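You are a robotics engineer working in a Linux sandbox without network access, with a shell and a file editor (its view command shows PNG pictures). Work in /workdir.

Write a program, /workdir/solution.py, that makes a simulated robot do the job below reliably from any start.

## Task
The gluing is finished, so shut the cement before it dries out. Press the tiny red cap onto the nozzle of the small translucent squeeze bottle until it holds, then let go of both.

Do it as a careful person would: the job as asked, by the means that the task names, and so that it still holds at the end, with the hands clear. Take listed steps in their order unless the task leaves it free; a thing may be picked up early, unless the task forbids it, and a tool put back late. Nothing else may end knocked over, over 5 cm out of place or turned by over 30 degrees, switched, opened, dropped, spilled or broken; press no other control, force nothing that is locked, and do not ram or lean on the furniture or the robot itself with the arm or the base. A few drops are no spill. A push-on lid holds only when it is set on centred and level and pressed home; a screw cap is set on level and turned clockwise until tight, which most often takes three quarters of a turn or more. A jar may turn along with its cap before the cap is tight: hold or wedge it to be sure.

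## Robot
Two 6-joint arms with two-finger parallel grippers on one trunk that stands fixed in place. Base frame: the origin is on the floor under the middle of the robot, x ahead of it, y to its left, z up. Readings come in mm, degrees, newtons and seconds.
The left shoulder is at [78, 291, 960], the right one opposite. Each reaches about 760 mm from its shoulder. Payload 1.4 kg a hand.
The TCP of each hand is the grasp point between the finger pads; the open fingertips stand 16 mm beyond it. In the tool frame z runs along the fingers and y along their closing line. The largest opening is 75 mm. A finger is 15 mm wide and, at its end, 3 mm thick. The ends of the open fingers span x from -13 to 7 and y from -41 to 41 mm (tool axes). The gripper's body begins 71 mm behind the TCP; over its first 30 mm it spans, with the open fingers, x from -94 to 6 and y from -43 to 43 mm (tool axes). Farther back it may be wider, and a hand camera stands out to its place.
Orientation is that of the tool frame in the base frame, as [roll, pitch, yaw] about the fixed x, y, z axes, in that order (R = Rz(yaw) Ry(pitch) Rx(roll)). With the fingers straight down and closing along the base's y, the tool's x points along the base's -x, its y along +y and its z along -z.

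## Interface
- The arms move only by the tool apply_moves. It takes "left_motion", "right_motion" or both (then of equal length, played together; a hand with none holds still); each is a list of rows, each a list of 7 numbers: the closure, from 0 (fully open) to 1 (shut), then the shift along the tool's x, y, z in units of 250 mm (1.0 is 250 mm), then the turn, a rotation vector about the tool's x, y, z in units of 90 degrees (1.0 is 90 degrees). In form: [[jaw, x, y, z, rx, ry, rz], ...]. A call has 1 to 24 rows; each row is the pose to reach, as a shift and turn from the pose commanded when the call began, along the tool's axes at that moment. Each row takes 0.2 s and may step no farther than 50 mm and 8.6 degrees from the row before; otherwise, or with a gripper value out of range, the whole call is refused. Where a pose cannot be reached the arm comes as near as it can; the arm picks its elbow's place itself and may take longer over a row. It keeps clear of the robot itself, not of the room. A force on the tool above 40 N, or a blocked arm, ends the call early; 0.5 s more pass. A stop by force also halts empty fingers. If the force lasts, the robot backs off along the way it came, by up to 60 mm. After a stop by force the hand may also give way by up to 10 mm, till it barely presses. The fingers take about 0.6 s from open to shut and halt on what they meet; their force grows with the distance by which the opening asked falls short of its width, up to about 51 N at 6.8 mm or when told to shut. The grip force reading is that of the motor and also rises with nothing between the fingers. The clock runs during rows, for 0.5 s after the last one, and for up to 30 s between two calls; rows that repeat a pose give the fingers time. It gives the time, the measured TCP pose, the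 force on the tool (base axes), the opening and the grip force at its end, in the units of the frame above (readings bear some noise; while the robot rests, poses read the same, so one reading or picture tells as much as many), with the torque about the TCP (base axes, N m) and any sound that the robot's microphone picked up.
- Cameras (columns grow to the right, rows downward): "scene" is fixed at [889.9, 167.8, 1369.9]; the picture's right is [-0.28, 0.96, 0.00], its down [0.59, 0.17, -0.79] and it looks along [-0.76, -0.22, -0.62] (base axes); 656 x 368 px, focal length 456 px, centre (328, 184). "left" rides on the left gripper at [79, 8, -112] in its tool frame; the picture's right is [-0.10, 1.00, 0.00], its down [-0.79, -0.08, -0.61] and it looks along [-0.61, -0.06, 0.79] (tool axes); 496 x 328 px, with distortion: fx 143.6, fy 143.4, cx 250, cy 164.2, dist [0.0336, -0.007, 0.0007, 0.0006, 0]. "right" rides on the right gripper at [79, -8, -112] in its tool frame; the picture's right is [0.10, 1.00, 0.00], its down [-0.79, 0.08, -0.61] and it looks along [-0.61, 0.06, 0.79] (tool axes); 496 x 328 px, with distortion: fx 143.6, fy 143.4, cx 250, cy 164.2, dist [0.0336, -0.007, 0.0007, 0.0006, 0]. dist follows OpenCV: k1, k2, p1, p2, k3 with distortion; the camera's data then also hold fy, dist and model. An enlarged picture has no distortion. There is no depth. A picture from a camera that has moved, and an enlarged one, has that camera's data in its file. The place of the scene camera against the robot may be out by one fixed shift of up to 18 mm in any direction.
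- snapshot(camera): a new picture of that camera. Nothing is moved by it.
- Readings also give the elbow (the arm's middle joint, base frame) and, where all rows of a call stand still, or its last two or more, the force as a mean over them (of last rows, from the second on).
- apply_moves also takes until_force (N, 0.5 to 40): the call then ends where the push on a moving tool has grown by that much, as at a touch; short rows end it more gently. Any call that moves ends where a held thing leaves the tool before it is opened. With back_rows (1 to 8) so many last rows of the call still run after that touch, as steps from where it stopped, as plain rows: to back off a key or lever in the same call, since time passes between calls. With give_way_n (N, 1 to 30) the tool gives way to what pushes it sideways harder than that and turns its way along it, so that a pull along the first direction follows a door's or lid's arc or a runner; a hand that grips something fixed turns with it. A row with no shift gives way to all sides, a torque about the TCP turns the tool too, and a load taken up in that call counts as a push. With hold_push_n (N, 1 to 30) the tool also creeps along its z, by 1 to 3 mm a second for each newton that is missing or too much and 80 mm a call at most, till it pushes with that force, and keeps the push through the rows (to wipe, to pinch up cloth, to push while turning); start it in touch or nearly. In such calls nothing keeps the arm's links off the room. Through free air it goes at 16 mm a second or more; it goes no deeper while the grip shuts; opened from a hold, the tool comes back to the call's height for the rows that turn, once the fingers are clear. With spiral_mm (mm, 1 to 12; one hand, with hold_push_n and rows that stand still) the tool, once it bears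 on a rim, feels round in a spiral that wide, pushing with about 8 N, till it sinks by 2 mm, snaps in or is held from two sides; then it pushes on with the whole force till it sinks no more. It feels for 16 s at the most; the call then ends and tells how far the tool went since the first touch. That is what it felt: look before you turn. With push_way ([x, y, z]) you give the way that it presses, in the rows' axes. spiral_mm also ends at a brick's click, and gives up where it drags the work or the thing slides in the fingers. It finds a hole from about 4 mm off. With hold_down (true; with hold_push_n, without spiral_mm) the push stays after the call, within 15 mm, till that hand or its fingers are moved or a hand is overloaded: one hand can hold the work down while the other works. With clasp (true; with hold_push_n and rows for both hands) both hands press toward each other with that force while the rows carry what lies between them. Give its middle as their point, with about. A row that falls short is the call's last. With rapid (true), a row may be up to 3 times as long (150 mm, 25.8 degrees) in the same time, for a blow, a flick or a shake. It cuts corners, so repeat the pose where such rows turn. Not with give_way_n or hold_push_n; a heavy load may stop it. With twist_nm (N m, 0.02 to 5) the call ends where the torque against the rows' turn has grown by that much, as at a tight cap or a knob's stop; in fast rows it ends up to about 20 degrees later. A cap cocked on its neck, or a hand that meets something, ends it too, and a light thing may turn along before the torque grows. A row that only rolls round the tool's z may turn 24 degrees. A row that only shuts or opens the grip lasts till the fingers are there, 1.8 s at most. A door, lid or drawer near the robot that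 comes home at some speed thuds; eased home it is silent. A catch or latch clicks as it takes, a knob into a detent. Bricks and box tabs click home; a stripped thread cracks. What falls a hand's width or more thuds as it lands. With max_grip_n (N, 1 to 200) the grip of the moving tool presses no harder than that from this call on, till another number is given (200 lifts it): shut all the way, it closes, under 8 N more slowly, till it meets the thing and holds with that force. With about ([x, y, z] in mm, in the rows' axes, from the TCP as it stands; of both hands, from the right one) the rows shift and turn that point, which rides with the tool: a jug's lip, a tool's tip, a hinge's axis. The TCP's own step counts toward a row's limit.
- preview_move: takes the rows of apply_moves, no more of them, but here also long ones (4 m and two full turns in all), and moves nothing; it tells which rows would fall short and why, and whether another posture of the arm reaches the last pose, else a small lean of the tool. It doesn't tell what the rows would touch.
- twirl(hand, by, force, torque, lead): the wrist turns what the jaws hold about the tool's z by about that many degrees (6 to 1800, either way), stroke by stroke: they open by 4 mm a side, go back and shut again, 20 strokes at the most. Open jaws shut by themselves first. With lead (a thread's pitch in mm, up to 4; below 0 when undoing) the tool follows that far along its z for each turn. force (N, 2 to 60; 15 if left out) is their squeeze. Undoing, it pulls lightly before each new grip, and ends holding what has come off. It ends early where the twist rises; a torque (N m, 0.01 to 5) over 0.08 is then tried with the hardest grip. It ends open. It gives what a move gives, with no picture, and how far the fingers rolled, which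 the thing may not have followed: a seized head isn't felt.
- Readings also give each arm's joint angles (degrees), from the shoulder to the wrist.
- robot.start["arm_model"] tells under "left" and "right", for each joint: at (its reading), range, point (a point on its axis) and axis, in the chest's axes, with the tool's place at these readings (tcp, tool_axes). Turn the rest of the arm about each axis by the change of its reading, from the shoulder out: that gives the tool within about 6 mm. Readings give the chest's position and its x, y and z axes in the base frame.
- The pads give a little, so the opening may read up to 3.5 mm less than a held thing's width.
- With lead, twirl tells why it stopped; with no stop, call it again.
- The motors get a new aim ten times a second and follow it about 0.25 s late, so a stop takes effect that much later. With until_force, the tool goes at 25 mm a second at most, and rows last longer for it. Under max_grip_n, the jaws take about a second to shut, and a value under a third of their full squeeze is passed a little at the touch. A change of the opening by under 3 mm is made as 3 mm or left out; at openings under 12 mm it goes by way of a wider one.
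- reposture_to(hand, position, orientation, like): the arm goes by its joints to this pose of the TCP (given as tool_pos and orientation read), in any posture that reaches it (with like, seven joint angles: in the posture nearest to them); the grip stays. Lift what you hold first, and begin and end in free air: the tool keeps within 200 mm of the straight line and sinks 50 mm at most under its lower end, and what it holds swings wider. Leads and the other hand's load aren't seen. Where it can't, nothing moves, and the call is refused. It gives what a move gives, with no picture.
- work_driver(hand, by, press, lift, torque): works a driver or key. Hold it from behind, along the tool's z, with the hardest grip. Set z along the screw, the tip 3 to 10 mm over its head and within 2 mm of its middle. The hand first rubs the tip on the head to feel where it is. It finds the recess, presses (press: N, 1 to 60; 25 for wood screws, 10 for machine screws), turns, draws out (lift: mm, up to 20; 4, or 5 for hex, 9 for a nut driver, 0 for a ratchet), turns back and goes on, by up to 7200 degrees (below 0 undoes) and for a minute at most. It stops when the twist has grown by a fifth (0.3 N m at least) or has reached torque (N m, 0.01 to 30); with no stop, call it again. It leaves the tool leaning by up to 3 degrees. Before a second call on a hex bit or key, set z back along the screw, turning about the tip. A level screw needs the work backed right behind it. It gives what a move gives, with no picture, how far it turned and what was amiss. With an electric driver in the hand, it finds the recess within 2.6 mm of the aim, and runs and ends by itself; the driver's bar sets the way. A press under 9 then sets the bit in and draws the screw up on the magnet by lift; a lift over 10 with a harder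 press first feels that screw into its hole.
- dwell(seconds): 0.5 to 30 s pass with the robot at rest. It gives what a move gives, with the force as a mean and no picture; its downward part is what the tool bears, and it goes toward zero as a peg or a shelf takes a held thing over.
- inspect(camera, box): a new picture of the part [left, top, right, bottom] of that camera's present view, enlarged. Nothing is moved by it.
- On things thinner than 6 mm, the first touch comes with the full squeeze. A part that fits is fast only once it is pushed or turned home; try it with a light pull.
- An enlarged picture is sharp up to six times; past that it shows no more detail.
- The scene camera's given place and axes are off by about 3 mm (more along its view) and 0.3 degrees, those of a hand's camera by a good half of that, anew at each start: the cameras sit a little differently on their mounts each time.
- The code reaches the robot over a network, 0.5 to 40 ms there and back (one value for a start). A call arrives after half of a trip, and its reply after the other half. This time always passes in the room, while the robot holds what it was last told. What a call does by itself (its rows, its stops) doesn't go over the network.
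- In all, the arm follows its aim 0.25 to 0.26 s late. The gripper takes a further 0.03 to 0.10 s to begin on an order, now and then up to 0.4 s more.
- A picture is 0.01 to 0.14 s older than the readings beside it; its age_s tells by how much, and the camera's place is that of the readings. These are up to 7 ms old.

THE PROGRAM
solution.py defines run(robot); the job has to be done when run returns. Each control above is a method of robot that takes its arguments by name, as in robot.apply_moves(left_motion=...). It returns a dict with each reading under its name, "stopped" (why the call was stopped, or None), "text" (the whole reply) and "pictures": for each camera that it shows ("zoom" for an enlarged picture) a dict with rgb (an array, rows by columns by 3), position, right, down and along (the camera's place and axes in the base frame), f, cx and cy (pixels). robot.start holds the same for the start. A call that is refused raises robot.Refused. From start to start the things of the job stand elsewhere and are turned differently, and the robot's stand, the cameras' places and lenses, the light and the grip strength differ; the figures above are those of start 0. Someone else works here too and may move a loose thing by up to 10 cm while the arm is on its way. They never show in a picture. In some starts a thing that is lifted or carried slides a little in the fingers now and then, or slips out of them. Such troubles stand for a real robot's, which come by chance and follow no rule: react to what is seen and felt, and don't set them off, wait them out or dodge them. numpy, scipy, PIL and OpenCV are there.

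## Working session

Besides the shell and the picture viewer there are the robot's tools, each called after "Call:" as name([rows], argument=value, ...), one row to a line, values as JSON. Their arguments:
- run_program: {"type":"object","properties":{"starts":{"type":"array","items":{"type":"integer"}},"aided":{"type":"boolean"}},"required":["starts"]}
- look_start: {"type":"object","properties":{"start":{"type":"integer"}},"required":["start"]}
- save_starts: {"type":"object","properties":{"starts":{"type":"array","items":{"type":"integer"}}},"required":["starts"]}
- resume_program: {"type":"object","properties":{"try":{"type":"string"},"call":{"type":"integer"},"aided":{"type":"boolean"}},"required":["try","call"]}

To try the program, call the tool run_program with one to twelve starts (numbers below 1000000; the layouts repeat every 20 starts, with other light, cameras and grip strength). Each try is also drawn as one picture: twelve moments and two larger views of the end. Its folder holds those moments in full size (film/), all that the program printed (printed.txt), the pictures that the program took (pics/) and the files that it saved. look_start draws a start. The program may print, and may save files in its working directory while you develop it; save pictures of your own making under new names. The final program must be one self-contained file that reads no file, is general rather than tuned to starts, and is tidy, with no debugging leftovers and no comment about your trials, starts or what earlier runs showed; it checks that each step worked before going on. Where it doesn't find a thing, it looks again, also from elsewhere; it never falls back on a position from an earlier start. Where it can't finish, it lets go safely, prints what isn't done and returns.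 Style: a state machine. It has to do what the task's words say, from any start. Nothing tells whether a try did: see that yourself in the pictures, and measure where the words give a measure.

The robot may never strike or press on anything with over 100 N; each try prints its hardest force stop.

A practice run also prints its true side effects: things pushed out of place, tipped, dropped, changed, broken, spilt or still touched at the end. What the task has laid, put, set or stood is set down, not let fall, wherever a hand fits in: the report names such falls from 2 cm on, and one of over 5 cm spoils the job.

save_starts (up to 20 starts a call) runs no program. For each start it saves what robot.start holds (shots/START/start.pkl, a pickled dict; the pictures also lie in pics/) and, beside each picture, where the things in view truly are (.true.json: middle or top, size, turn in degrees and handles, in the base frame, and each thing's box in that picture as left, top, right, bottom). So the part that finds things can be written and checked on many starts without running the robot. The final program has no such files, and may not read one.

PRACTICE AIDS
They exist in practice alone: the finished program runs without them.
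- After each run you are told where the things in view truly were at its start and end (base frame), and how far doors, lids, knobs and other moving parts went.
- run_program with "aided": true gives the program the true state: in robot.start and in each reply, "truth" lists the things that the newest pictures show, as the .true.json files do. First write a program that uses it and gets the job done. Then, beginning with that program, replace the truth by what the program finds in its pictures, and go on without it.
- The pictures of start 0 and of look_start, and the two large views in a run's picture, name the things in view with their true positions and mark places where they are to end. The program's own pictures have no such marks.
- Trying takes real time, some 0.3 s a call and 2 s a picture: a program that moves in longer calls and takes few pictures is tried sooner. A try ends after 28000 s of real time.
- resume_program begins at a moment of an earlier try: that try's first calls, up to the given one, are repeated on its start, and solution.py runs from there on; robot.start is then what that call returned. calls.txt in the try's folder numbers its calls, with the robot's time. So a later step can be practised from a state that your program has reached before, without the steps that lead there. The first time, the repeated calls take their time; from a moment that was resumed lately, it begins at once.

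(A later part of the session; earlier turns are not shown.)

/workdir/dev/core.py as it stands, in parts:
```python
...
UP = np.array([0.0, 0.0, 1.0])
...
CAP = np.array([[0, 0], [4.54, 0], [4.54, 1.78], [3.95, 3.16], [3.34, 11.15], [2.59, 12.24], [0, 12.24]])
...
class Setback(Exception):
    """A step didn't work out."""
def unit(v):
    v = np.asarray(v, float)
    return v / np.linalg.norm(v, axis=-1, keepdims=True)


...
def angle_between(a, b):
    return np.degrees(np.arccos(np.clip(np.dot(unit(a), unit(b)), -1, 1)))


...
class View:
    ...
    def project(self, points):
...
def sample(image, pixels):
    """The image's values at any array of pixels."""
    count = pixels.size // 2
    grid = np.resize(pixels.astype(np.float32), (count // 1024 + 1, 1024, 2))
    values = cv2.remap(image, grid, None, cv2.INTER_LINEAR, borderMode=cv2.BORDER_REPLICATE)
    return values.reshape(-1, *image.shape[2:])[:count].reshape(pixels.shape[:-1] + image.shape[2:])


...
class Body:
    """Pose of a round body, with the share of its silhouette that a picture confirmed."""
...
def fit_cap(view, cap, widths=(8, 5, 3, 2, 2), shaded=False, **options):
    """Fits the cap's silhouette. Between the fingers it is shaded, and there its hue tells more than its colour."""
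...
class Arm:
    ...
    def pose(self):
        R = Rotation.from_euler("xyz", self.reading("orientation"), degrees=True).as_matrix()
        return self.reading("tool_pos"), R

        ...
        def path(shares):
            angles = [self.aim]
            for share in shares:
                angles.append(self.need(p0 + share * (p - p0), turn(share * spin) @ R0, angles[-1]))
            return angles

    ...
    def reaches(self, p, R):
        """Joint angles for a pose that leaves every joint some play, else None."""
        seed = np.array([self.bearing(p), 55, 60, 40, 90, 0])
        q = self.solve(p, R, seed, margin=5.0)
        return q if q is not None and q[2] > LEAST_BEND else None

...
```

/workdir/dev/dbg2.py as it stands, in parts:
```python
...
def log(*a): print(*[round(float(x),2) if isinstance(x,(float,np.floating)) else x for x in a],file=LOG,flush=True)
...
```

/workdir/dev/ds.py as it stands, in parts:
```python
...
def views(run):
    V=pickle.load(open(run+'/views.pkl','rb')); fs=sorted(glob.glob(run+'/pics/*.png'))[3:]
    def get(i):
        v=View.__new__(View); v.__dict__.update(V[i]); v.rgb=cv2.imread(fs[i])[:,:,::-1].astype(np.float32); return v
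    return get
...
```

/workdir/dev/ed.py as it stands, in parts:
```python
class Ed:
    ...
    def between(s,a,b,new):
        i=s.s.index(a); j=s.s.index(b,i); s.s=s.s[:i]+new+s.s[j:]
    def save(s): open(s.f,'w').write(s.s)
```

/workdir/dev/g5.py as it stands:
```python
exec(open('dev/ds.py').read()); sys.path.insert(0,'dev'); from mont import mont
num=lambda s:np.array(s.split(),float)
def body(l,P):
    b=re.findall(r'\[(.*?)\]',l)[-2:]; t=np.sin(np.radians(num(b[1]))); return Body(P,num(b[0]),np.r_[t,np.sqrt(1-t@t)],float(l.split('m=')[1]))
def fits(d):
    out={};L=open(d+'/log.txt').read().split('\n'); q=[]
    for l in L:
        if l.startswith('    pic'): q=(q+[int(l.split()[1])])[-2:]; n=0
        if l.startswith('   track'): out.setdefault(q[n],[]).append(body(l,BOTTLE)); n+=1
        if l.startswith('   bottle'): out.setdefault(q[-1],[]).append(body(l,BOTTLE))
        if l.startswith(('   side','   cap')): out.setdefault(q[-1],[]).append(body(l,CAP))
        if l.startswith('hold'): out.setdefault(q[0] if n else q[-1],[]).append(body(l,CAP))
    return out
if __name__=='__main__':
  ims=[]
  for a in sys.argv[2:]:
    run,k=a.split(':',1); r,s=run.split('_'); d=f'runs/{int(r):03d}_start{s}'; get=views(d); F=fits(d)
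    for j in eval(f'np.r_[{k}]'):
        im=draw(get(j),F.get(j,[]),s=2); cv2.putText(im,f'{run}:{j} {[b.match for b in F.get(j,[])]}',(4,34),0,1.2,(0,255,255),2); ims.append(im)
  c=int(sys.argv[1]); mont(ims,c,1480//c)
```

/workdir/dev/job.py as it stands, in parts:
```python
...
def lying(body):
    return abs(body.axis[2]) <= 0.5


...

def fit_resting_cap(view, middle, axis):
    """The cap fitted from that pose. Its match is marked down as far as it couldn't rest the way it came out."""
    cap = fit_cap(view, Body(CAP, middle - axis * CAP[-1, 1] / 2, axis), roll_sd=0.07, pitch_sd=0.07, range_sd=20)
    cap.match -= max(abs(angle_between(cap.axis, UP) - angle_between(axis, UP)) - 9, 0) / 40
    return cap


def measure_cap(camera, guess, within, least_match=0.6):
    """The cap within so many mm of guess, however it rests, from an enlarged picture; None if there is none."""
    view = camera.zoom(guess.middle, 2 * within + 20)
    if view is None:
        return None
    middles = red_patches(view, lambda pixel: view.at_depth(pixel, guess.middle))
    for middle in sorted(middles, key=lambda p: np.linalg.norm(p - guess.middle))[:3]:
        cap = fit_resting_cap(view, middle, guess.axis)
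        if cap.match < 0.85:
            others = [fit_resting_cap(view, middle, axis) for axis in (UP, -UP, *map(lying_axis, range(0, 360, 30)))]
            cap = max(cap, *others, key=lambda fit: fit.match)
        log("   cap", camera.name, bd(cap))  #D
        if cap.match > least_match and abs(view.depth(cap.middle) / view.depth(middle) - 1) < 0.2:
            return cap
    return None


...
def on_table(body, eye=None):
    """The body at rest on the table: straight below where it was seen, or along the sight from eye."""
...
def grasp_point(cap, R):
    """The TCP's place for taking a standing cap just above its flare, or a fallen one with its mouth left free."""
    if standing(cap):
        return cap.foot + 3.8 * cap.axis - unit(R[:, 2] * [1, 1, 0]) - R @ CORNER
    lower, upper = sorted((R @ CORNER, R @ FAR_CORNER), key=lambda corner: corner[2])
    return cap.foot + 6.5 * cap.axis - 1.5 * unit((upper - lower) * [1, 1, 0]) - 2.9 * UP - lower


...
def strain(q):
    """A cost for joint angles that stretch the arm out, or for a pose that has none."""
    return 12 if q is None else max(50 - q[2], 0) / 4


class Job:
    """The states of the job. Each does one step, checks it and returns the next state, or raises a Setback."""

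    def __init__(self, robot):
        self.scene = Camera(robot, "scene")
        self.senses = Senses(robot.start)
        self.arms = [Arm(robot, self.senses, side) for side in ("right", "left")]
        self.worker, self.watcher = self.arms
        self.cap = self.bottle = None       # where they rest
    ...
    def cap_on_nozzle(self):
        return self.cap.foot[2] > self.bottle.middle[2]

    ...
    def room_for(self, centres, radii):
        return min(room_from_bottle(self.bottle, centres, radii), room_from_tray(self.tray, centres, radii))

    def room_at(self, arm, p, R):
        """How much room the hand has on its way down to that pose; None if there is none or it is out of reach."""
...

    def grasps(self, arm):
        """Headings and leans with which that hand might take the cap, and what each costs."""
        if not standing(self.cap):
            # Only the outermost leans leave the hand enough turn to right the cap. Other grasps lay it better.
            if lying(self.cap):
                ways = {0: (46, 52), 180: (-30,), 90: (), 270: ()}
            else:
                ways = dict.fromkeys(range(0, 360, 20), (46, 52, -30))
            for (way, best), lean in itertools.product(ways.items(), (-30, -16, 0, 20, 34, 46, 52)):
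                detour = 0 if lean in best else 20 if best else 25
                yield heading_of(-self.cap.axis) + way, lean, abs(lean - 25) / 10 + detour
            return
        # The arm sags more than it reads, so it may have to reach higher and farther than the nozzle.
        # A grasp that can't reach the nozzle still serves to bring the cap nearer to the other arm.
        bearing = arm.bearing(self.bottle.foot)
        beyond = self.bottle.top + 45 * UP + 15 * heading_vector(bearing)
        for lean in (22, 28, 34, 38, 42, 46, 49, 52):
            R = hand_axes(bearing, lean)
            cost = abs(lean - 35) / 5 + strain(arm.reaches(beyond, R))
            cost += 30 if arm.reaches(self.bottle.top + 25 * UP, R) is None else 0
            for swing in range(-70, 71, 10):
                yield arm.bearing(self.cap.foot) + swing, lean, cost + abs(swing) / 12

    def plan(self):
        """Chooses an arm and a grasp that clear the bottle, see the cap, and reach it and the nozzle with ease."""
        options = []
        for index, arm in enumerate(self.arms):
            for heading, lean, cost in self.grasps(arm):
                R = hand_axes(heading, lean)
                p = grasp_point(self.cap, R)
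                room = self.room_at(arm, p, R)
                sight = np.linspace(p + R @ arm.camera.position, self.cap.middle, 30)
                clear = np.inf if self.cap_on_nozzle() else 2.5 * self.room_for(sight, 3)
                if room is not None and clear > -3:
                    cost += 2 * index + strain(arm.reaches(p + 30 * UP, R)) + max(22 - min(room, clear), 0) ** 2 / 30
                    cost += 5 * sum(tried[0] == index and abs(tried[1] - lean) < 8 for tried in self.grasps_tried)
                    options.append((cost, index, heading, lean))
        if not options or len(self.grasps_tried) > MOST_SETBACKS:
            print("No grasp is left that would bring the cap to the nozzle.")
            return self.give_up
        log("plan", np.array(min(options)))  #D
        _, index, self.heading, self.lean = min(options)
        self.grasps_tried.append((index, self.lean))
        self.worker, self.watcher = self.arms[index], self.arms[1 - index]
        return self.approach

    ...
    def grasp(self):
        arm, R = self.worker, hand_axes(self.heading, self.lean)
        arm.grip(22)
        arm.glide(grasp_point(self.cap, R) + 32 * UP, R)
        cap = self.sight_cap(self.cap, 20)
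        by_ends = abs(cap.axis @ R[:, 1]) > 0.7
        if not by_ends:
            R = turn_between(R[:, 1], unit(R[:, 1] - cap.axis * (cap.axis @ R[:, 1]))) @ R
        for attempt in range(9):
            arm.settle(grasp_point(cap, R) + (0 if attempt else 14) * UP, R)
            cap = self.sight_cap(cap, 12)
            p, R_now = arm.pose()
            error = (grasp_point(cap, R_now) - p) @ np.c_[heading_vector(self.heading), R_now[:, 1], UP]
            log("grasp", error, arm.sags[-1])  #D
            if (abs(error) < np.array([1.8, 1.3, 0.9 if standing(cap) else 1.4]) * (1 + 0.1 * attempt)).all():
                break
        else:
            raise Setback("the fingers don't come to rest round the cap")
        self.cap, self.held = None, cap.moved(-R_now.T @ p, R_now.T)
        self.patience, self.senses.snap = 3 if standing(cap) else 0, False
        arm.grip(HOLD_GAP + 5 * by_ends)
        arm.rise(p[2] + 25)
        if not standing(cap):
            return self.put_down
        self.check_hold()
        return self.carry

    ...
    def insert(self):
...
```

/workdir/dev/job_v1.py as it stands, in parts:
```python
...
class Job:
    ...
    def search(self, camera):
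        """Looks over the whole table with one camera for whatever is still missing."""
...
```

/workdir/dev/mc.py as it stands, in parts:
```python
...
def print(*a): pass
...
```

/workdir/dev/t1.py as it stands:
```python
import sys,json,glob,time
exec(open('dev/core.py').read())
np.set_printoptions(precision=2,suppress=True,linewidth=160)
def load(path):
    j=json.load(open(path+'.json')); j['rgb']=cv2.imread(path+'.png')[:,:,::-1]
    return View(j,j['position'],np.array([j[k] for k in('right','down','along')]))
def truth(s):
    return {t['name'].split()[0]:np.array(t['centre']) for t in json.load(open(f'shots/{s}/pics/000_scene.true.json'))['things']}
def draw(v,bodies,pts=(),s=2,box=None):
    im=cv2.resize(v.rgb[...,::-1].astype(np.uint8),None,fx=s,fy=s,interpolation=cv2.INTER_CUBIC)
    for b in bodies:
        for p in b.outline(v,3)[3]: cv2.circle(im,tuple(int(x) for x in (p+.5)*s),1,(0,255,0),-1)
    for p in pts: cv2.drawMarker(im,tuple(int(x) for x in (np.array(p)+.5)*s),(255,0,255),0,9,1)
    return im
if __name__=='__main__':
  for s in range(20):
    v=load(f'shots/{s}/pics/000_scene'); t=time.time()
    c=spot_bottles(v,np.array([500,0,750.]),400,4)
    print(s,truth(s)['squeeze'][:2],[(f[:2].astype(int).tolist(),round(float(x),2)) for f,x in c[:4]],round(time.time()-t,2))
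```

View /tmp/a.png

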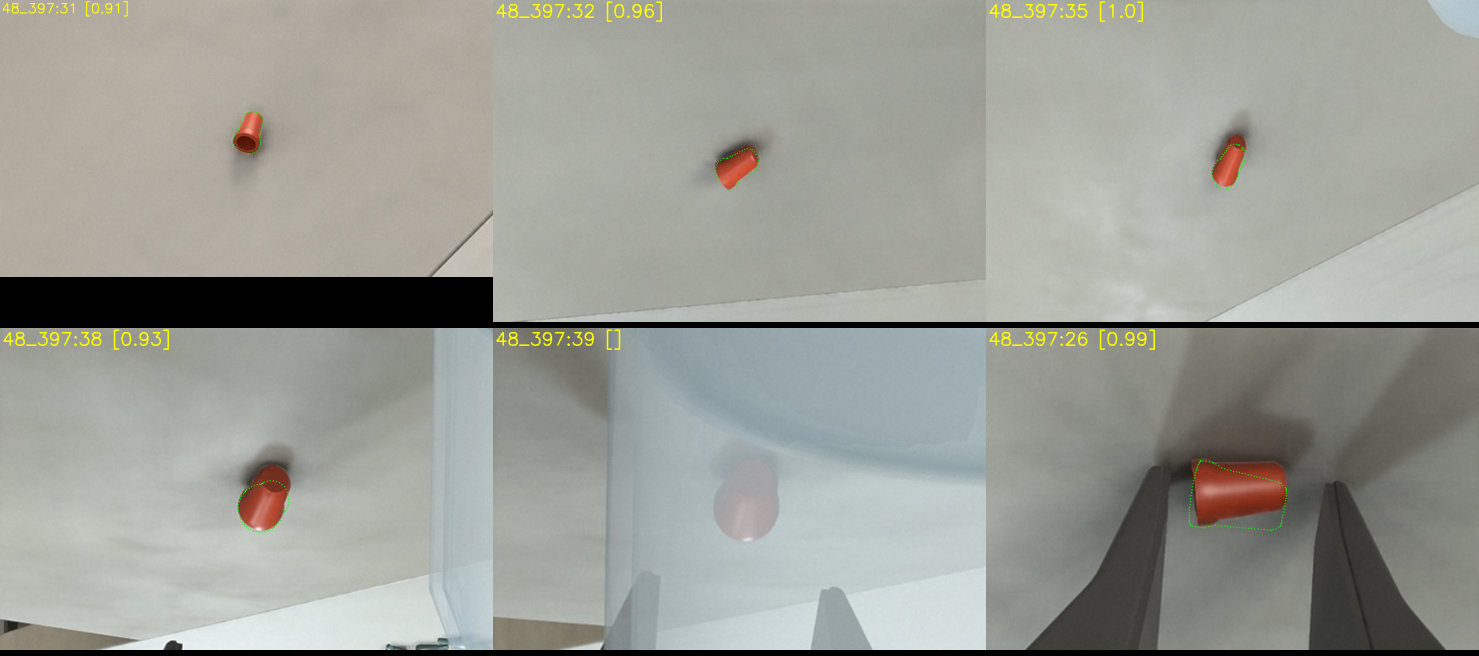

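```bash
cd /workdir; cat dev/ds.py; cat dev/dbg2.py; cat dev/ed.py; cat dev/build.py
```

```text
# data set of hand-camera zooms that show the whole bottle, with the true foot
import pickle,re,glob,os
exec(open('dev/t1.py').read().split("if __name__")[0])
def views(run):
    V=pickle.load(open(run+'/views.pkl','rb')); fs=sorted(glob.glob(run+'/pics/*.png'))[3:]
    def get(i):
        v=View.__new__(View); v.__dict__.update(V[i]); v.rgb=cv2.imread(fs[i])[:,:,::-1].astype(np.float32); return v
    return get
def bottleset(pat):
    out=[]
    for run in sorted(glob.glob(pat)):
        if not os.path.exists(run+'/views.pkl'): continue
        get=views(run); L=open(run+'/log.txt').read().split('\n'); foot=None; pic=None; done=set()
        for l in L:
            m=re.search(r'squ\[(.*?)\]',l)
            if m: foot=np.array(eval(m.group(1)),float); foot[2]=750; break
        for l in L:
            m=re.search(r'squ\[(.*?)\]',l)
            if m: foot=np.array(eval(m.group(1)),float); foot[2]=750
            if l.startswith('    pic'): pic=int(l.split()[1])
            if l.startswith('   bottle') and pic not in done and foot is not None:
                done.add(pic); out.append((f"{os.path.basename(run)[1:].replace('start','')}:{pic}",l.split()[1],get(pic),foot))
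    return out
import pickle, time
np.set_printoptions(precision=2, suppress=True, linewidth=200, legacy='1.25')
LOG=open('log.txt','w')
def log(*a): print(*[round(float(x),2) if isinstance(x,(float,np.floating)) else x for x in a],file=LOG,flush=True)
def tr(r):
    return ' '.join(f"{t['name'][:3]}{t['centre']}t{t['tilt']}" for t in r.get('truth',[]) if 'cement' in t['name'] and 'dish' not in t['name'])
def st(a): return f"  > {a.side} t={a.senses.readings['time']} p={a.reading('tool_pos')} F={a.reading('contact_force')} gap={a.reading('finger_gap')} gf={a.reading('gripper_force')} {tr(a.senses.readings)}"
def snd(r):
    return [l for l in r['text'].split('\n') if not l.startswith(('left','right','chest','time','truth'))] or ''
def bd(b): return 'None' if b is None else f"{b.foot} tilt{np.degrees(np.arcsin(b.axis[:2]))} m={b.match:.2f}"
VIEWS=[]
def keepview(v):
    d=dict(v.__dict__); d.pop('rgb'); VIEWS.append(d); pickle.dump(VIEWS,open('views.pkl','wb')); log('    pic',len(VIEWS)-1); return v
class Ed:
    def __init__(s,f): s.f=f; s.s=open(f).read()
    def rep(s,a,b,n=1):
        assert s.s.count(a)==n,(a,s.s.count(a)); s.s=s.s.replace(a,b)
    def between(s,a,b,new):
        i=s.s.index(a); j=s.s.index(b,i); s.s=s.s[:i]+new+s.s[j:]
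    def save(s): open(s.f,'w').write(s.s)
import sys
final='final' in sys.argv
core=open('/workdir/dev/core.py').read(); job=open('/workdir/dev/job.py').read()
extra=''.join(open(f'/workdir/dev/{a}.py').read() for a in sys.argv[1:] if a!='final')
if final: s=''.join(l for l in (core.rstrip()+'\n\n\n'+job).splitlines(True) if not l.rstrip().endswith('#D'))
else: s=core+'\n'+open('/workdir/dev/dbg2.py').read()+'\n'+job+'\n'+extra
compile(s,'s','exec'); open('/workdir/solution.py','w').write(s); print(s.count('\n'),'lines')
```

```bash
cd /workdir; cat > dev/m1.py <<'EOF'
exec(open('dev/g5.py').read().split("if __name__=='__main__':\n  ims")[0])
rows=[]
for d in sorted(glob.glob('runs/043_*')+glob.glob('runs/048_*')+glob.glob('runs/047_*')+glob.glob('runs/04[12]_*')):
    get=views(d); L=open(d+'/log.txt').read().split('\n'); tilt=None; pic=None
    for l in L:
        m=re.search(r'red\[.*?\]t(\d+)',l)
        if m: tilt=int(m.group(1))
        if l.startswith('    pic'): pic=int(l.split()[1])
        if l.startswith('   cap scene'):
            v=get(pic); c=body(l,CAP)
            if tilt is not None and tilt>150: c.axis=-c.axis
            red=cv2.GaussianBlur(v.rgb[...,0],(0,0),0.7)
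            along=c.foot+np.linspace(0,10,11)[:,None]*c.axis
            s=sample(red,v.project(along))
            facing=c.axis@unit(c.foot-v.position)
            rows.append((d[5:],pic,tilt,round(angle_between(c.axis,UP)),c.match,round(facing,2),round(s[0]/s.max(),2)))
for r in rows:
    if r[6]<0.75 or r[5]>0 or (r[2] or 0)>30: print(r)
print(len(rows))
EOF
python3 dev/m1.py
```

```text
('041_start220', 4, 0, 0, 1.0, np.float64(-0.93), np.float32(0.62))
('041_start221', 4, 0, 0, 1.0, np.float64(-0.87), np.float32(0.67))
('041_start229', 4, None, 0, 1.0, np.float64(-0.83), np.float32(0.71))
('041_start232', 4, None, 1, 1.0, np.float64(-0.83), np.float32(0.57))
('041_start242', 4, 0, 0, 1.0, np.float64(-0.9), np.float32(0.63))
('041_start242', 18, 96, 84, 1.0, np.float64(-0.29), np.float32(0.93))
('041_start242', 24, 96, 84, 1.0, np.float64(-0.29), np.float32(0.93))
('041_start242', 30, 96, 84, 1.0, np.float64(-0.29), np.float32(0.94))
('041_start242', 36, 96, 84, 1.0, np.float64(-0.29), np.float32(0.94))
('041_start249', 4, None, 0, 1.0, np.float64(-0.83), np.float32(0.73))
('041_start252', 4, 0, 0, 1.0, np.float64(-0.91), np.float32(0.73))
('041_start269', 4, 0, 1, 1.0, np.float64(-0.79), np.float32(0.65))
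('041_start289', 4, None, 0, 1.0, np.float64(-0.82), np.float32(0.53))
('041_start292', 4, None, 0, 1.0, np.float64(-0.96), np.float32(0.54))
('042_start221', 4, 0, 0, 1.0, np.float64(-0.87), np.float32(0.67))
('042_start3', 4, 0, 0, 1.0, np.float64(-0.83), np.float32(0.74))
('042_start4', 4, None, 1, 1.0, np.float64(-0.79), np.float32(0.68))
('042_start5', 4, None, 1, 1.0, np.float64(-0.71), np.float32(0.71))
('043_start300', 4, None, 0, 1.0, np.float64(-0.95), np.float32(0.72))
('043_start300', 20, 0, 0, 1.0, np.float64(-0.94), np.float32(0.71))
('043_start301', 4, 0, 1, 1.0, np.float64(-0.79), np.float32(0.61))
('043_start301', 17, 0, 0, 1.0, np.float64(-0.73), np.float32(0.56))
('043_start303', 4, 0, 1, 1.0, np.float64(-0.82), np.float32(0.62))
('043_start303', 18, 0, 1, 1.0, np.float64(-0.81), np.float32(0.62))
('043_start304', 4, 0, 1, 1.0, np.float64(-0.81), np.float32(0.62))
('043_start304', 18, 96, 84, 1.0, np.float64(0.07), np.float32(0.55))
('043_start304', 32, 0, 1, 1.0, np.float64(-0.76), np.float32(0.6))
('043_start305', 17, 0, 1, 1.0, np.float64(-0.72), np.float32(0.67))
('043_start306', 4, 0, 0, 1.0, np.float64(-0.94), np.float32(0.74))
('043_start306', 18, 96, 84, 1.0, np.float64(0.31), np.float32(0.39))
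('043_start306', 29, 0, 0, 1.0, np.float64(-0.92), np.float32(0.72))
('043_start307', 4, 0, 0, 1.0, np.float64(-0.94), np.float32(0.72))
('043_start307', 21, 0, 0, 1.0, np.float64(-0.94), np.float32(0.66))
('043_start310', 4, 0, 0, 1.0, np.float64(-0.77), np.float32(0.63))
('043_start310', 18, 0, 0, 1.0, np.float64(-0.77), np.float32(0.62))
('043_start311', 4, 0, 0, 1.0, np.float64(-0.95), np.float32(0.73))
('043_start311', 19, 96, 84, 1.0, np.float64(0.04), np.float32(0.57))
('043_start311', 33, 0, 0, 1.0, np.float64(-0.94), np.float32(0.72))
('043_start314', 4, 0, 0, 1.0, np.float64(-0.86), np.float32(0.7))
('043_start314', 17, 0, 0, 1.0, np.float64(-0.85), np.float32(0.68))
('043_start315', 4, None, 0, 1.0, np.float64(-0.74), np.float32(0.55))
('043_start315', 17, 96, 87, 1.0, np.float64(-0.22), np.float32(0.89))
('043_start315', 29, 0, 1, 1.0, np.float64(-0.67), np.float32(0.58))
('043_start317', 4, 0, 0, 1.0, np.float64(-0.97), np.float32(0.68))
('043_start317', 22, 0, 0, 1.0, np.float64(-0.95), np.float32(0.63))
('047_start362', 4, None, 1, 1.0, np.float64(-0.8), np.float32(0.72))
('047_start367', 4, 0, 0, 1.0, np.float64(-0.83), np.float32(0.65))
('047_start368', 3, 0, 2, 1.0, np.float64(-0.89), np.float32(0.57))
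('047_start368', 4, 0, 0, 1.0, np.float64(-0.88), np.float32(0.58))
('047_start369', 4, None, 0, 1.0, np.float64(-0.86), np.float32(0.69))
('047_start372', 4, None, 1, 1.0, np.float64(-0.75), np.float32(0.7))
('047_start373', 4, None, 1, 1.0, np.float64(-0.84), np.float32(0.7))
('047_start374', 4, 0, 0, 1.0, np.float64(-0.9), np.float32(0.73))
('047_start375', 4, 0, 0, 1.0, np.float64(-0.94), np.float32(0.65))
('047_start376', 4, 0, 1, 1.0, np.float64(-0.78), np.float32(0.74))
('047_start378', 4, 0, 0, 1.0, np.float64(-0.88), np.float32(0.67))
('047_start379', 4, 0, 0, 1.0, np.float64(-0.9), np.float32(0.68))
('048_start380', 4, None, 2, 1.0, np.float64(-0.8), np.float32(0.68))
('048_start380', 18, 96, 85, 1.0, np.float64(0.12), np.float32(0.57))
('048_start380', 32, 0, 1, 1.0, np.float64(-0.76), np.float32(0.64))
('048_start381', 4, 0, 0, 1.0, np.float64(-0.93), np.float32(0.68))
('048_start381', 19, 96, 83, 0.98, np.float64(-0.02), np.float32(0.61))
('048_start381', 31, 96, 85, 1.0, np.float64(0.29), np.float32(0.42))
('048_start381', 47, 0, 0, 1.0, np.float64(-0.92), np.float32(0.66))
('048_start382', 4, 0, 0, 1.0, np.float64(-0.8), np.float32(0.66))
('048_start382', 17, 96, 85, 0.99, np.float64(-0.26), np.float32(0.93))
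('048_start382', 28, 96, 11, 0.96, np.float64(-0.72), np.float32(0.29))
('048_start382', 44, 0, 0, 1.0, np.float64(-0.79), np.float32(0.66))
('048_start384', 19, 96, 82, 1.0, np.float64(-0.01), np.float32(0.6))
('048_start385', 17, 96, 86, 1.0, np.float64(0.18), np.float32(0.59))
('048_start385', 31, 0, 1, 1.0, np.float64(-0.8), np.float32(0.7))
('048_start387', 4, 0, 0, 1.0, np.float64(-0.95), np.float32(0.65))
('048_start387', 19, 96, 81, 0.96, np.float64(-0.14), np.float32(0.74))
('048_start387', 31, 96, 83, 1.0, np.float64(0.15), np.float32(0.28))
('048_start387', 44, 0, 0, 1.0, np.float64(-0.93), np.float32(0.59))
('048_start388', 4, 0, 0, 1.0, np.float64(-0.91), np.float32(0.69))
('048_start388', 20, 96, 85, 1.0, np.float64(0.37), np.float32(0.36))
('048_start388', 32, 96, 86, 1.0, np.float64(0.39), np.float32(0.37))
('048_start388', 48, 0, 1, 1.0, np.float64(-0.86), np.float32(0.68))
('048_start389', 4, 0, 1, 1.0, np.float64(-0.87), np.float32(0.68))
('048_start389', 20, 0, 1, 1.0, np.float64(-0.82), np.float32(0.66))
('048_start390', 4, None, 1, 1.0, np.float64(-0.76), np.float32(0.63))
('048_start390', 18, 96, 86, 0.98, np.float64(-0.44), np.float32(0.99))
('048_start390', 32, 96, 11, 0.94, np.float64(-0.71), np.float32(0.29))
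('048_start390', 49, 0, 1, 1.0, np.float64(-0.7), np.float32(0.62))
('048_start392', 4, 0, 0, 1.0, np.float64(-0.74), np.float32(0.63))
('048_start392', 17, 96, 83, 1.0, np.float64(0.12), np.float32(0.31))
('048_start392', 18, 96, 82, 1.0, np.float64(0.12), np.float32(0.31))
('048_start392', 44, 0, 1, 1.0, np.float64(-0.73), np.float32(0.65))
('048_start397', 4, None, 1, 1.0, np.float64(-0.79), np.float32(0.71))
('048_start397', 20, 96, 87, 1.0, np.float64(0.17), np.float32(0.62))
('048_start397', 31, 96, 13, 0.91, np.float64(-0.7), np.float32(0.36))
('048_start397', 44, 96, 13, 0.91, np.float64(-0.71), np.float32(0.36))
('048_start397', 58, 96, 13, 0.9, np.float64(-0.7), np.float32(0.36))
('048_start397', 71, 96, 13, 0.91, np.float64(-0.71), np.float32(0.36))
('048_start397', 87, 96, 8, 1.0, np.float64(-0.7), np.float32(0.36))
('048_start397', 102, 96, 10, 0.97, np.float64(-0.71), np.float32(0.38))
('048_start397', 117, 96, 82, 1.0, np.float64(0.42), np.float32(0.4))
('048_start397', 129, 0, 1, 1.0, np.float64(-0.78), np.float32(0.71))
('048_start399', 4, None, 1, 1.0, np.float64(-0.85), np.float32(0.61))
('048_start399', 21, 96, 84, 1.0, np.float64(-0.52), np.float32(1.0))
('048_start399', 35, 0, 1, 1.0, np.float64(-0.84), np.float32(0.62))
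109
```

```bash
cd /workdir; cp dev/core.py dev/core_v7.py; cp dev/job.py dev/job_v7.py; cat > /tmp/e.py <<'EOF'
import sys; sys.path.insert(0,'dev'); from ed import Ed
e=Ed('dev/job.py')
e.between('def fit_resting_cap','def measure_cap','''def fit_resting_cap(view, middle, axis, slack):
    """The cap fitted from that pose. Its match is marked down where its tilt is more than slack degrees amiss."""
    cap = fit_cap(view, Body(CAP, middle - axis * CAP[-1, 1] / 2, axis), roll_sd=0.07, pitch_sd=0.07, range_sd=20)
    cap.match -= max(abs(angle_between(cap.axis, UP) - angle_between(axis, UP)) - slack, 0) / 35
    return cap


''')
e.rep('''    for middle in sorted(middles, key=lambda p: np.linalg.norm(p - guess.middle))[:3]:
        cap = fit_resting_cap(view, middle, guess.axis)
        if cap.match < 0.85:
            others = [fit_resting_cap(view, middle, axis) for axis in (UP, -UP, *map(lying_axis, range(0, 360, 30)))]
            cap = max(cap, *others, key=lambda fit: fit.match)
''','''    slack = 9 if camera.arm else 2.5
    for middle in sorted(middles, key=lambda p: np.linalg.norm(p - guess.middle))[:3]:
        cap = fit_resting_cap(view, middle, guess.axis, slack)
        if cap.match < 0.85:
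            axes = UP, -UP, *map(lying_axis, range(0, 360, 30))
            cap = max(cap, *(fit_resting_cap(view, middle, axis, slack) for axis in axes), key=lambda fit: fit.match)
''')
e.rep('''    def grasps(self, arm):
''','''    def clearance(self, arm, cap, R):
        """How much room the hand and its camera's sight of the cap have for that grasp; None if there is none."""
        p = grasp_point(cap, R)
        room = self.room_at(arm, p, R)
        sight = np.linspace(p + R @ arm.camera.position, cap.middle, 30)
        clear = np.inf if self.cap_on_nozzle() else 2.5 * self.room_for(sight, 3)
        return min(room, clear) if room is not None and clear > -3 else None

    def grasps(self, arm):
''')
e.between('''                p = grasp_point(self.cap, R)
                room = self.room_at(arm, p, R)''','''                    cost += 5 * sum(''','''                room = self.clearance(arm, self.cap, R)
                if room is not None:
                    cost += 2 * index + strain(arm.reaches(grasp_point(self.cap, R) + 30 * UP, R))
                    cost += max(22 - room, 0) ** 2 / 30
''')
e.rep('''        for attempt in range(9):
''','''        if lying(cap) and self.clearance(arm, on_table(cap), R) is None:
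            self.cap = on_table(cap)
            raise Setback("the hand has no room at the cap as it lies")
        for attempt in range(9):
''')
e.save()
EOF
python3 /tmp/e.py && python3 dev/build.py x13
cat > dev/m2.py <<'EOF'
exec(open('dev/g5.py').read().split("if __name__=='__main__':\n  ims")[0])
src=open('dev/job.py').read(); exec(src[:src.index('class Job')])
def log(*a): pass
class C:
    arm=None; name='scene'
    def __init__(s,v): s.v=v
    def zoom(s,*a): return s.v
import collections; n=collections.Counter()
for d in sorted(glob.glob('runs/043_*')+glob.glob('runs/048_*')+glob.glob('runs/047_*')+glob.glob('runs/04[12]_*')):
    get=views(d); L=open(d+'/log.txt').read().split('\n'); tilt=0; pic=None
    for l in L:
        m=re.search(r'red\[.*?\]t(\d+)',l)
        if m: tilt=int(m.group(1))
        if l.startswith('    pic'): pic=int(l.split()[1])
        if l.startswith('   cap scene'):
            v=get(pic); c=body(l,CAP)
            r=measure_cap(C(v),Body(CAP,c.middle-6*UP),15,0.8)
            t=None if r is None else round(angle_between(r.axis,UP))
            ok=t is not None and abs(t-tilt)<25
            n[ok]+=1
            if not ok or r.match<0.95: print(d[5:],pic,tilt,t,r and round(r.match,2))
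print(n)
EOF
python3 dev/m2.py
```

```text
1318 linesTraceback (most recent call last):
  File "/workdir/dev/m2.py", line 17, in <module>
    r=measure_cap(C(v),Body(CAP,c.middle-6*UP),15,0.8)
  File "<string>", line 41, in measure_cap
NameError: name 'bd' is not defined. Did you mean: 'd'?
```

```bash
cd /workdir; sed -i 's/^def log(\*a): pass/def log(*a): pass\ndef bd(b): return 0/' dev/m2.py; python3 dev/m2.py
```

```text
043_start315 17 96 93 0.95
048_start397 87 96 8 0.85
Counter({True: 108, False: 1})
```

```bash
cd /workdir; sed -i 's/slack = 9 if camera.arm else 2.5/slack = 9 if camera.arm else 2/' dev/job.py; python3 dev/m2.py; python3 dev/build.py x13
```

```text
043_start315 17 96 93 0.93
048_start387 19 96 99 0.95
048_start390 18 96 94 0.94
Counter({True: 109})
1318 lines
```

Call:
run_program(starts=[397,382,390,392,383,386,391,393,394,395,396,398], aided=true)

```text
start 397: the program ran to its end; ended at 824 s after 478 calls; force stops 2, the hardest at 40 N; side effects: glue cap tipped; picture: runs/049_start397/film.png
truly, at the start (base frame, mm): squeeze bottle of plastic cement middle [423.0, 38.0, 791.0], turned -136.0 degrees; square yellow-rimmed tray middle [469.0, 417.0, 760.0], turned -42.0 degrees
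truly, at the end (base frame, mm): squeeze bottle of plastic cement middle [423.0, 38.0, 791.0], turned -136.0 degrees; square yellow-rimmed tray middle [469.0, 417.0, 760.0], turned -42.0 degrees
Setback in carry: test drop.
Setback in grasp: the right arm stopped short.
Setback in grasp: the right arm stopped short.
Setback in grasp: a pose is out of the right arm's reach.
No grasp is left that would bring the cap to the nozzle.
Not done: the cap isn't pressed onto the bottle.

start 382: the program ran to its end; ended at 127 s after 85 calls; force stops 0; side effects: none; picture: runs/049_start382/film.png
truly, at the start (base frame, mm): squeeze bottle of plastic cement middle [475.0, 1.0, 791.0], turned -86.0 degrees; red cap of the cement bottle middle [573.0, -49.0, 756.0], turned -45.0 degrees; square yellow-rimmed tray middle [469.0, 346.0, 760.0], turned -42.0 degrees
truly, at the end (base frame, mm): squeeze bottle of plastic cement middle [476.0, 2.0, 791.0], turned -86.0 degrees; square yellow-rimmed tray middle [469.0, 346.0, 760.0], turned -42.0 degrees; red cap of the cement bottle middle [476.0, 2.0, 834.0], turned -39.0 degrees
truly, parts that move: thumb key of the lighter slides from 0 (shut) to 5 (open) mm: -0 at the start, -0 to -0 on the way, -0 at the end
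Setback in carry: test drop.
The cap is pressed onto the bottle.

start 390: the program ran to its end; ended at 304 s after 181 calls; force stops 0; side effects: none; picture: runs/049_start390/film.png
truly, at the start (base frame, mm): squeeze bottle of plastic cement middle [363.0, 31.0, 791.0], turned -114.0 degrees; square yellow-rimmed tray middle [504.0, 311.0, 760.0], turned -42.0 degrees
truly, at the end (base frame, mm): squeeze bottle of plastic cement middle [363.0, 31.0, 791.0], turned -114.0 degrees; red cap of the cement bottle middle [363.0, 31.0, 834.0], turned -15.0 degrees; square yellow-rimmed tray middle [504.0, 311.0, 760.0], turned -42.0 degrees; sponge middle [375.0, 658.0, 769.0]
Setback in carry: test drop.
Setback in grasp: the hand has no room at the cap as it lies.
Setback in approach: the cap rests otherwise than it seemed.
The cap is pressed onto the bottle.

start 392: the program ran to its end; ended at 98 s after 64 calls; force stops 1, the hardest at 40 N; side effects: none; picture: runs/049_start392/film.png
truly, at the start (base frame, mm): squeeze bottle of plastic cement middle [466.0, 8.0, 791.0], turned 62.0 degrees; sponge middle [339.0, 622.0, 769.0]; lid middle [548.0, 654.0, 996.0], turned -45.0 degrees; square yellow-rimmed tray middle [469.0, 275.0, 760.0], turned -42.0 degrees; drinking bottle middle [548.0, 654.0, 879.0], turned -45.0 degrees; red cap of the cement bottle middle [573.0, -120.0, 756.0], turned -45.0 degrees; empty clear cup middle [474.0, 728.0, 800.0], turned -45.0 degrees; cap of the light blue marker pen middle [626.0, 583.0, 857.0], turned -45.0 degrees; mobile phone middle [612.0, 429.0, 754.0], turned 23.0 degrees; light blue marker pen middle [626.0, 583.0, 810.0], turned -45.0 degrees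; cap of the black marker pen middle [663.0, 581.0, 857.0], turned -45.0 degrees; lid middle [694.0, 487.0, 866.0], turned -35.0 degrees; navy pen basket middle [643.0, 580.0, 800.0], turned -45.0 degrees
truly, at the end (base frame, mm): squeeze bottle of plastic cement middle [466.0, 8.0, 791.0], turned 62.0 degrees; square yellow-rimmed tray middle [469.0, 275.0, 760.0], turned -42.0 degrees; red cap of the cement bottle middle [466.0, 8.0, 834.0], turned -26.0 degrees; sponge middle [339.0, 622.0, 769.0]; mobile phone middle [612.0, 429.0, 754.0], turned 23.0 degrees
Setback in grasp: the right arm stopped short.
Setback in carry: the right arm stopped short.
The cap is pressed onto the bottle.

start 383: the program ran to its end; ended at 273 s after 165 calls; force stops 0; side effects: none; picture: runs/049_start383/film.png
truly, at the start (base frame, mm): squeeze bottle of plastic cement middle [556.0, 19.0, 791.0], turned 150.0 degrees; square yellow-rimmed tray middle [504.0, 381.0, 760.0], turned -42.0 degrees; red cap of the cement bottle middle [608.0, -14.0, 756.0], turned -45.0 degrees
truly, at the end (base frame, mm): squeeze bottle of plastic cement middle [557.0, 19.0, 791.0], turned 150.0 degrees; square yellow-rimmed tray middle [504.0, 381.0, 760.0], turned -42.0 degrees; red cap of the cement bottle middle [557.0, 19.0, 834.0], turned -5.0 degrees
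truly, parts that move: thumb key of the lighter slides from 0 (shut) to 5 (open) mm: -0 at the start, -0 to -0 on the way, -0 at the end
Setback in carry: test drop.
The cap is pressed onto the bottle.

start 386: the program ran to its end; ended at 147 s after 99 calls; force stops 0; side effects: none; picture: runs/049_start386/film.png
truly, at the start (base frame, mm): squeeze bottle of plastic cement middle [414.0, -19.0, 791.0], turned -83.0 degrees; square yellow-rimmed tray middle [433.0, 310.0, 760.0], turned -42.0 degrees; red cap of the cement bottle middle [537.0, -85.0, 756.0], turned -45.0 degrees
truly, at the end (base frame, mm): squeeze bottle of plastic cement middle [414.0, -19.0, 791.0], turned -83.0 degrees; square yellow-rimmed tray middle [433.0, 310.0, 760.0], turned -42.0 degrees; red cap of the cement bottle middle [414.0, -19.0, 834.0], turned 54.0 degrees; sponge middle [304.0, 658.0, 769.0]; mobile phone middle [577.0, 464.0, 754.0], turned 23.0 degrees
truly, parts that move: thumb key of the lighter slides from 0 (shut) to 5 (open) mm: -0 at the start, -0 to -0 on the way, -0 at the end
Setback in carry: test drop.
The cap is pressed onto the bottle.

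start 391: the program ran to its end; ended at 237 s after 146 calls; force stops 0; side effects: none; picture: runs/049_start391/film.png
truly, at the start (base frame, mm): squeeze bottle of plastic cement middle [384.0, -9.0, 791.0], turned 61.0 degrees; square yellow-rimmed tray middle [433.0, 310.0, 760.0], turned -42.0 degrees
truly, at the end (base frame, mm): squeeze bottle of plastic cement middle [384.0, -10.0, 791.0], turned 61.0 degrees; square yellow-rimmed tray middle [433.0, 310.0, 760.0], turned -42.0 degrees; red cap of the cement bottle middle [384.0, -10.0, 834.0], turned -98.0 degrees; sponge middle [304.0, 658.0, 769.0]; mobile phone middle [577.0, 464.0, 754.0], turned 23.0 degrees
Setback in carry: test drop.
The cap is pressed onto the bottle.

start 393: the program ran to its end; ended at 411 s after 253 calls; force stops 0; side effects: glue cap was dropped, not set down; picture: runs/049_start393/film.png
truly, at the start (base frame, mm): squeeze bottle of plastic cement middle [513.0, -103.0, 791.0], turned -153.0 degrees; square yellow-rimmed tray middle [469.0, 275.0, 760.0], turned -42.0 degrees
truly, at the end (base frame, mm): squeeze bottle of plastic cement middle [514.0, -103.0, 791.0], turned -153.0 degrees; square yellow-rimmed tray middle [469.0, 275.0, 760.0], turned -42.0 degrees; red cap of the cement bottle middle [514.0, -103.0, 834.0], turned 8.0 degrees; sponge middle [339.0, 622.0, 769.0]; mobile phone middle [612.0, 429.0, 754.0], turned 23.0 degrees
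Setback in carry: test drop.
Setback in carry: it is unclear how the cap sits in the fingers.
Setback in survey: the left arm stopped short.
Setback in carry: the right arm stopped short.
The cap is pressed onto the bottle.

start 394: the program ran to its end; ended at 230 s after 141 calls; force stops 0; side effects: none; picture: runs/049_start394/film.png
truly, at the start (base frame, mm): squeeze bottle of plastic cement middle [512.0, -7.0, 791.0], turned -169.0 degrees; square yellow-rimmed tray middle [433.0, 311.0, 760.0], turned -42.0 degrees; red cap of the cement bottle middle [537.0, -85.0, 756.0], turned -45.0 degrees
truly, at the end (base frame, mm): squeeze bottle of plastic cement middle [512.0, -7.0, 791.0], turned -169.0 degrees; square yellow-rimmed tray middle [433.0, 311.0, 760.0], turned -42.0 degrees; red cap of the cement bottle middle [512.0, -7.0, 834.0], turned 7.0 degrees; sponge middle [304.0, 658.0, 769.0]; mobile phone middle [577.0, 464.0, 754.0], turned 23.0 degrees
Setback in carry: test drop.
The cap is pressed onto the bottle.

start 395: the program ran to its end; ended at 226 s after 145 calls; force stops 0; side effects: none; picture: runs/049_start395/film.png
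truly, at the start (base frame, mm): squeeze bottle of plastic cement middle [530.0, -102.0, 791.0], turned 80.0 degrees; square yellow-rimmed tray middle [504.0, 310.0, 760.0], turned -42.0 degrees
truly, at the end (base frame, mm): squeeze bottle of plastic cement middle [532.0, -102.0, 791.0], turned 80.0 degrees; square yellow-rimmed tray middle [504.0, 310.0, 760.0], turned -42.0 degrees; red cap of the cement bottle middle [532.0, -102.0, 834.0], turned -61.0 degrees; sponge middle [375.0, 658.0, 769.0]
Setback in carry: test drop.
Setback in carry: it is unclear how the cap sits in the fingers.
Setback in carry: it is unclear how the cap sits in the fingers.
The cap is pressed onto the bottle.

start 396: the program ran to its end; ended at 257 s after 152 calls; force stops 0; side effects: none; picture: runs/049_start396/film.png
truly, at the start (base frame, mm): squeeze bottle of plastic cement middle [523.0, -14.0, 791.0], turned 145.0 degrees; red cap of the cement bottle middle [537.0, -85.0, 756.0], turned -45.0 degrees; square yellow-rimmed tray middle [433.0, 311.0, 760.0], turned -42.0 degrees
truly, at the end (base frame, mm): squeeze bottle of plastic cement middle [524.0, -14.0, 791.0], turned 145.0 degrees; square yellow-rimmed tray middle [433.0, 311.0, 760.0], turned -42.0 degrees; red cap of the cement bottle middle [524.0, -14.0, 834.0], turned 147.0 degrees; sponge middle [304.0, 658.0, 769.0]; mobile phone middle [577.0, 464.0, 754.0], turned 23.0 degrees
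Setback in carry: test drop.
The cap is pressed onto the bottle.

start 398: the program ran to its end; ended at 263 s after 170 calls; force stops 0; side effects: none; picture: runs/049_start398/film.png
truly, at the start (base frame, mm): squeeze bottle of plastic cement middle [320.0, 127.0, 791.0], turned -2.0 degrees; square yellow-rimmed tray middle [433.0, 381.0, 760.0], turned -42.0 degrees; red cap of the cement bottle middle [537.0, -14.0, 756.0], turned -45.0 degrees
truly, at the end (base frame, mm): squeeze bottle of plastic cement middle [320.0, 127.0, 791.0], turned -2.0 degrees; red cap of the cement bottle middle [320.0, 127.0, 834.0], turned -99.0 degrees; square yellow-rimmed tray middle [433.0, 381.0, 760.0], turned -42.0 degrees
Setback in carry: test drop.
Setback in put_down: the right arm stopped short.
Setback in grasp: the right arm stopped short.
The cap is pressed onto the bottle.
```

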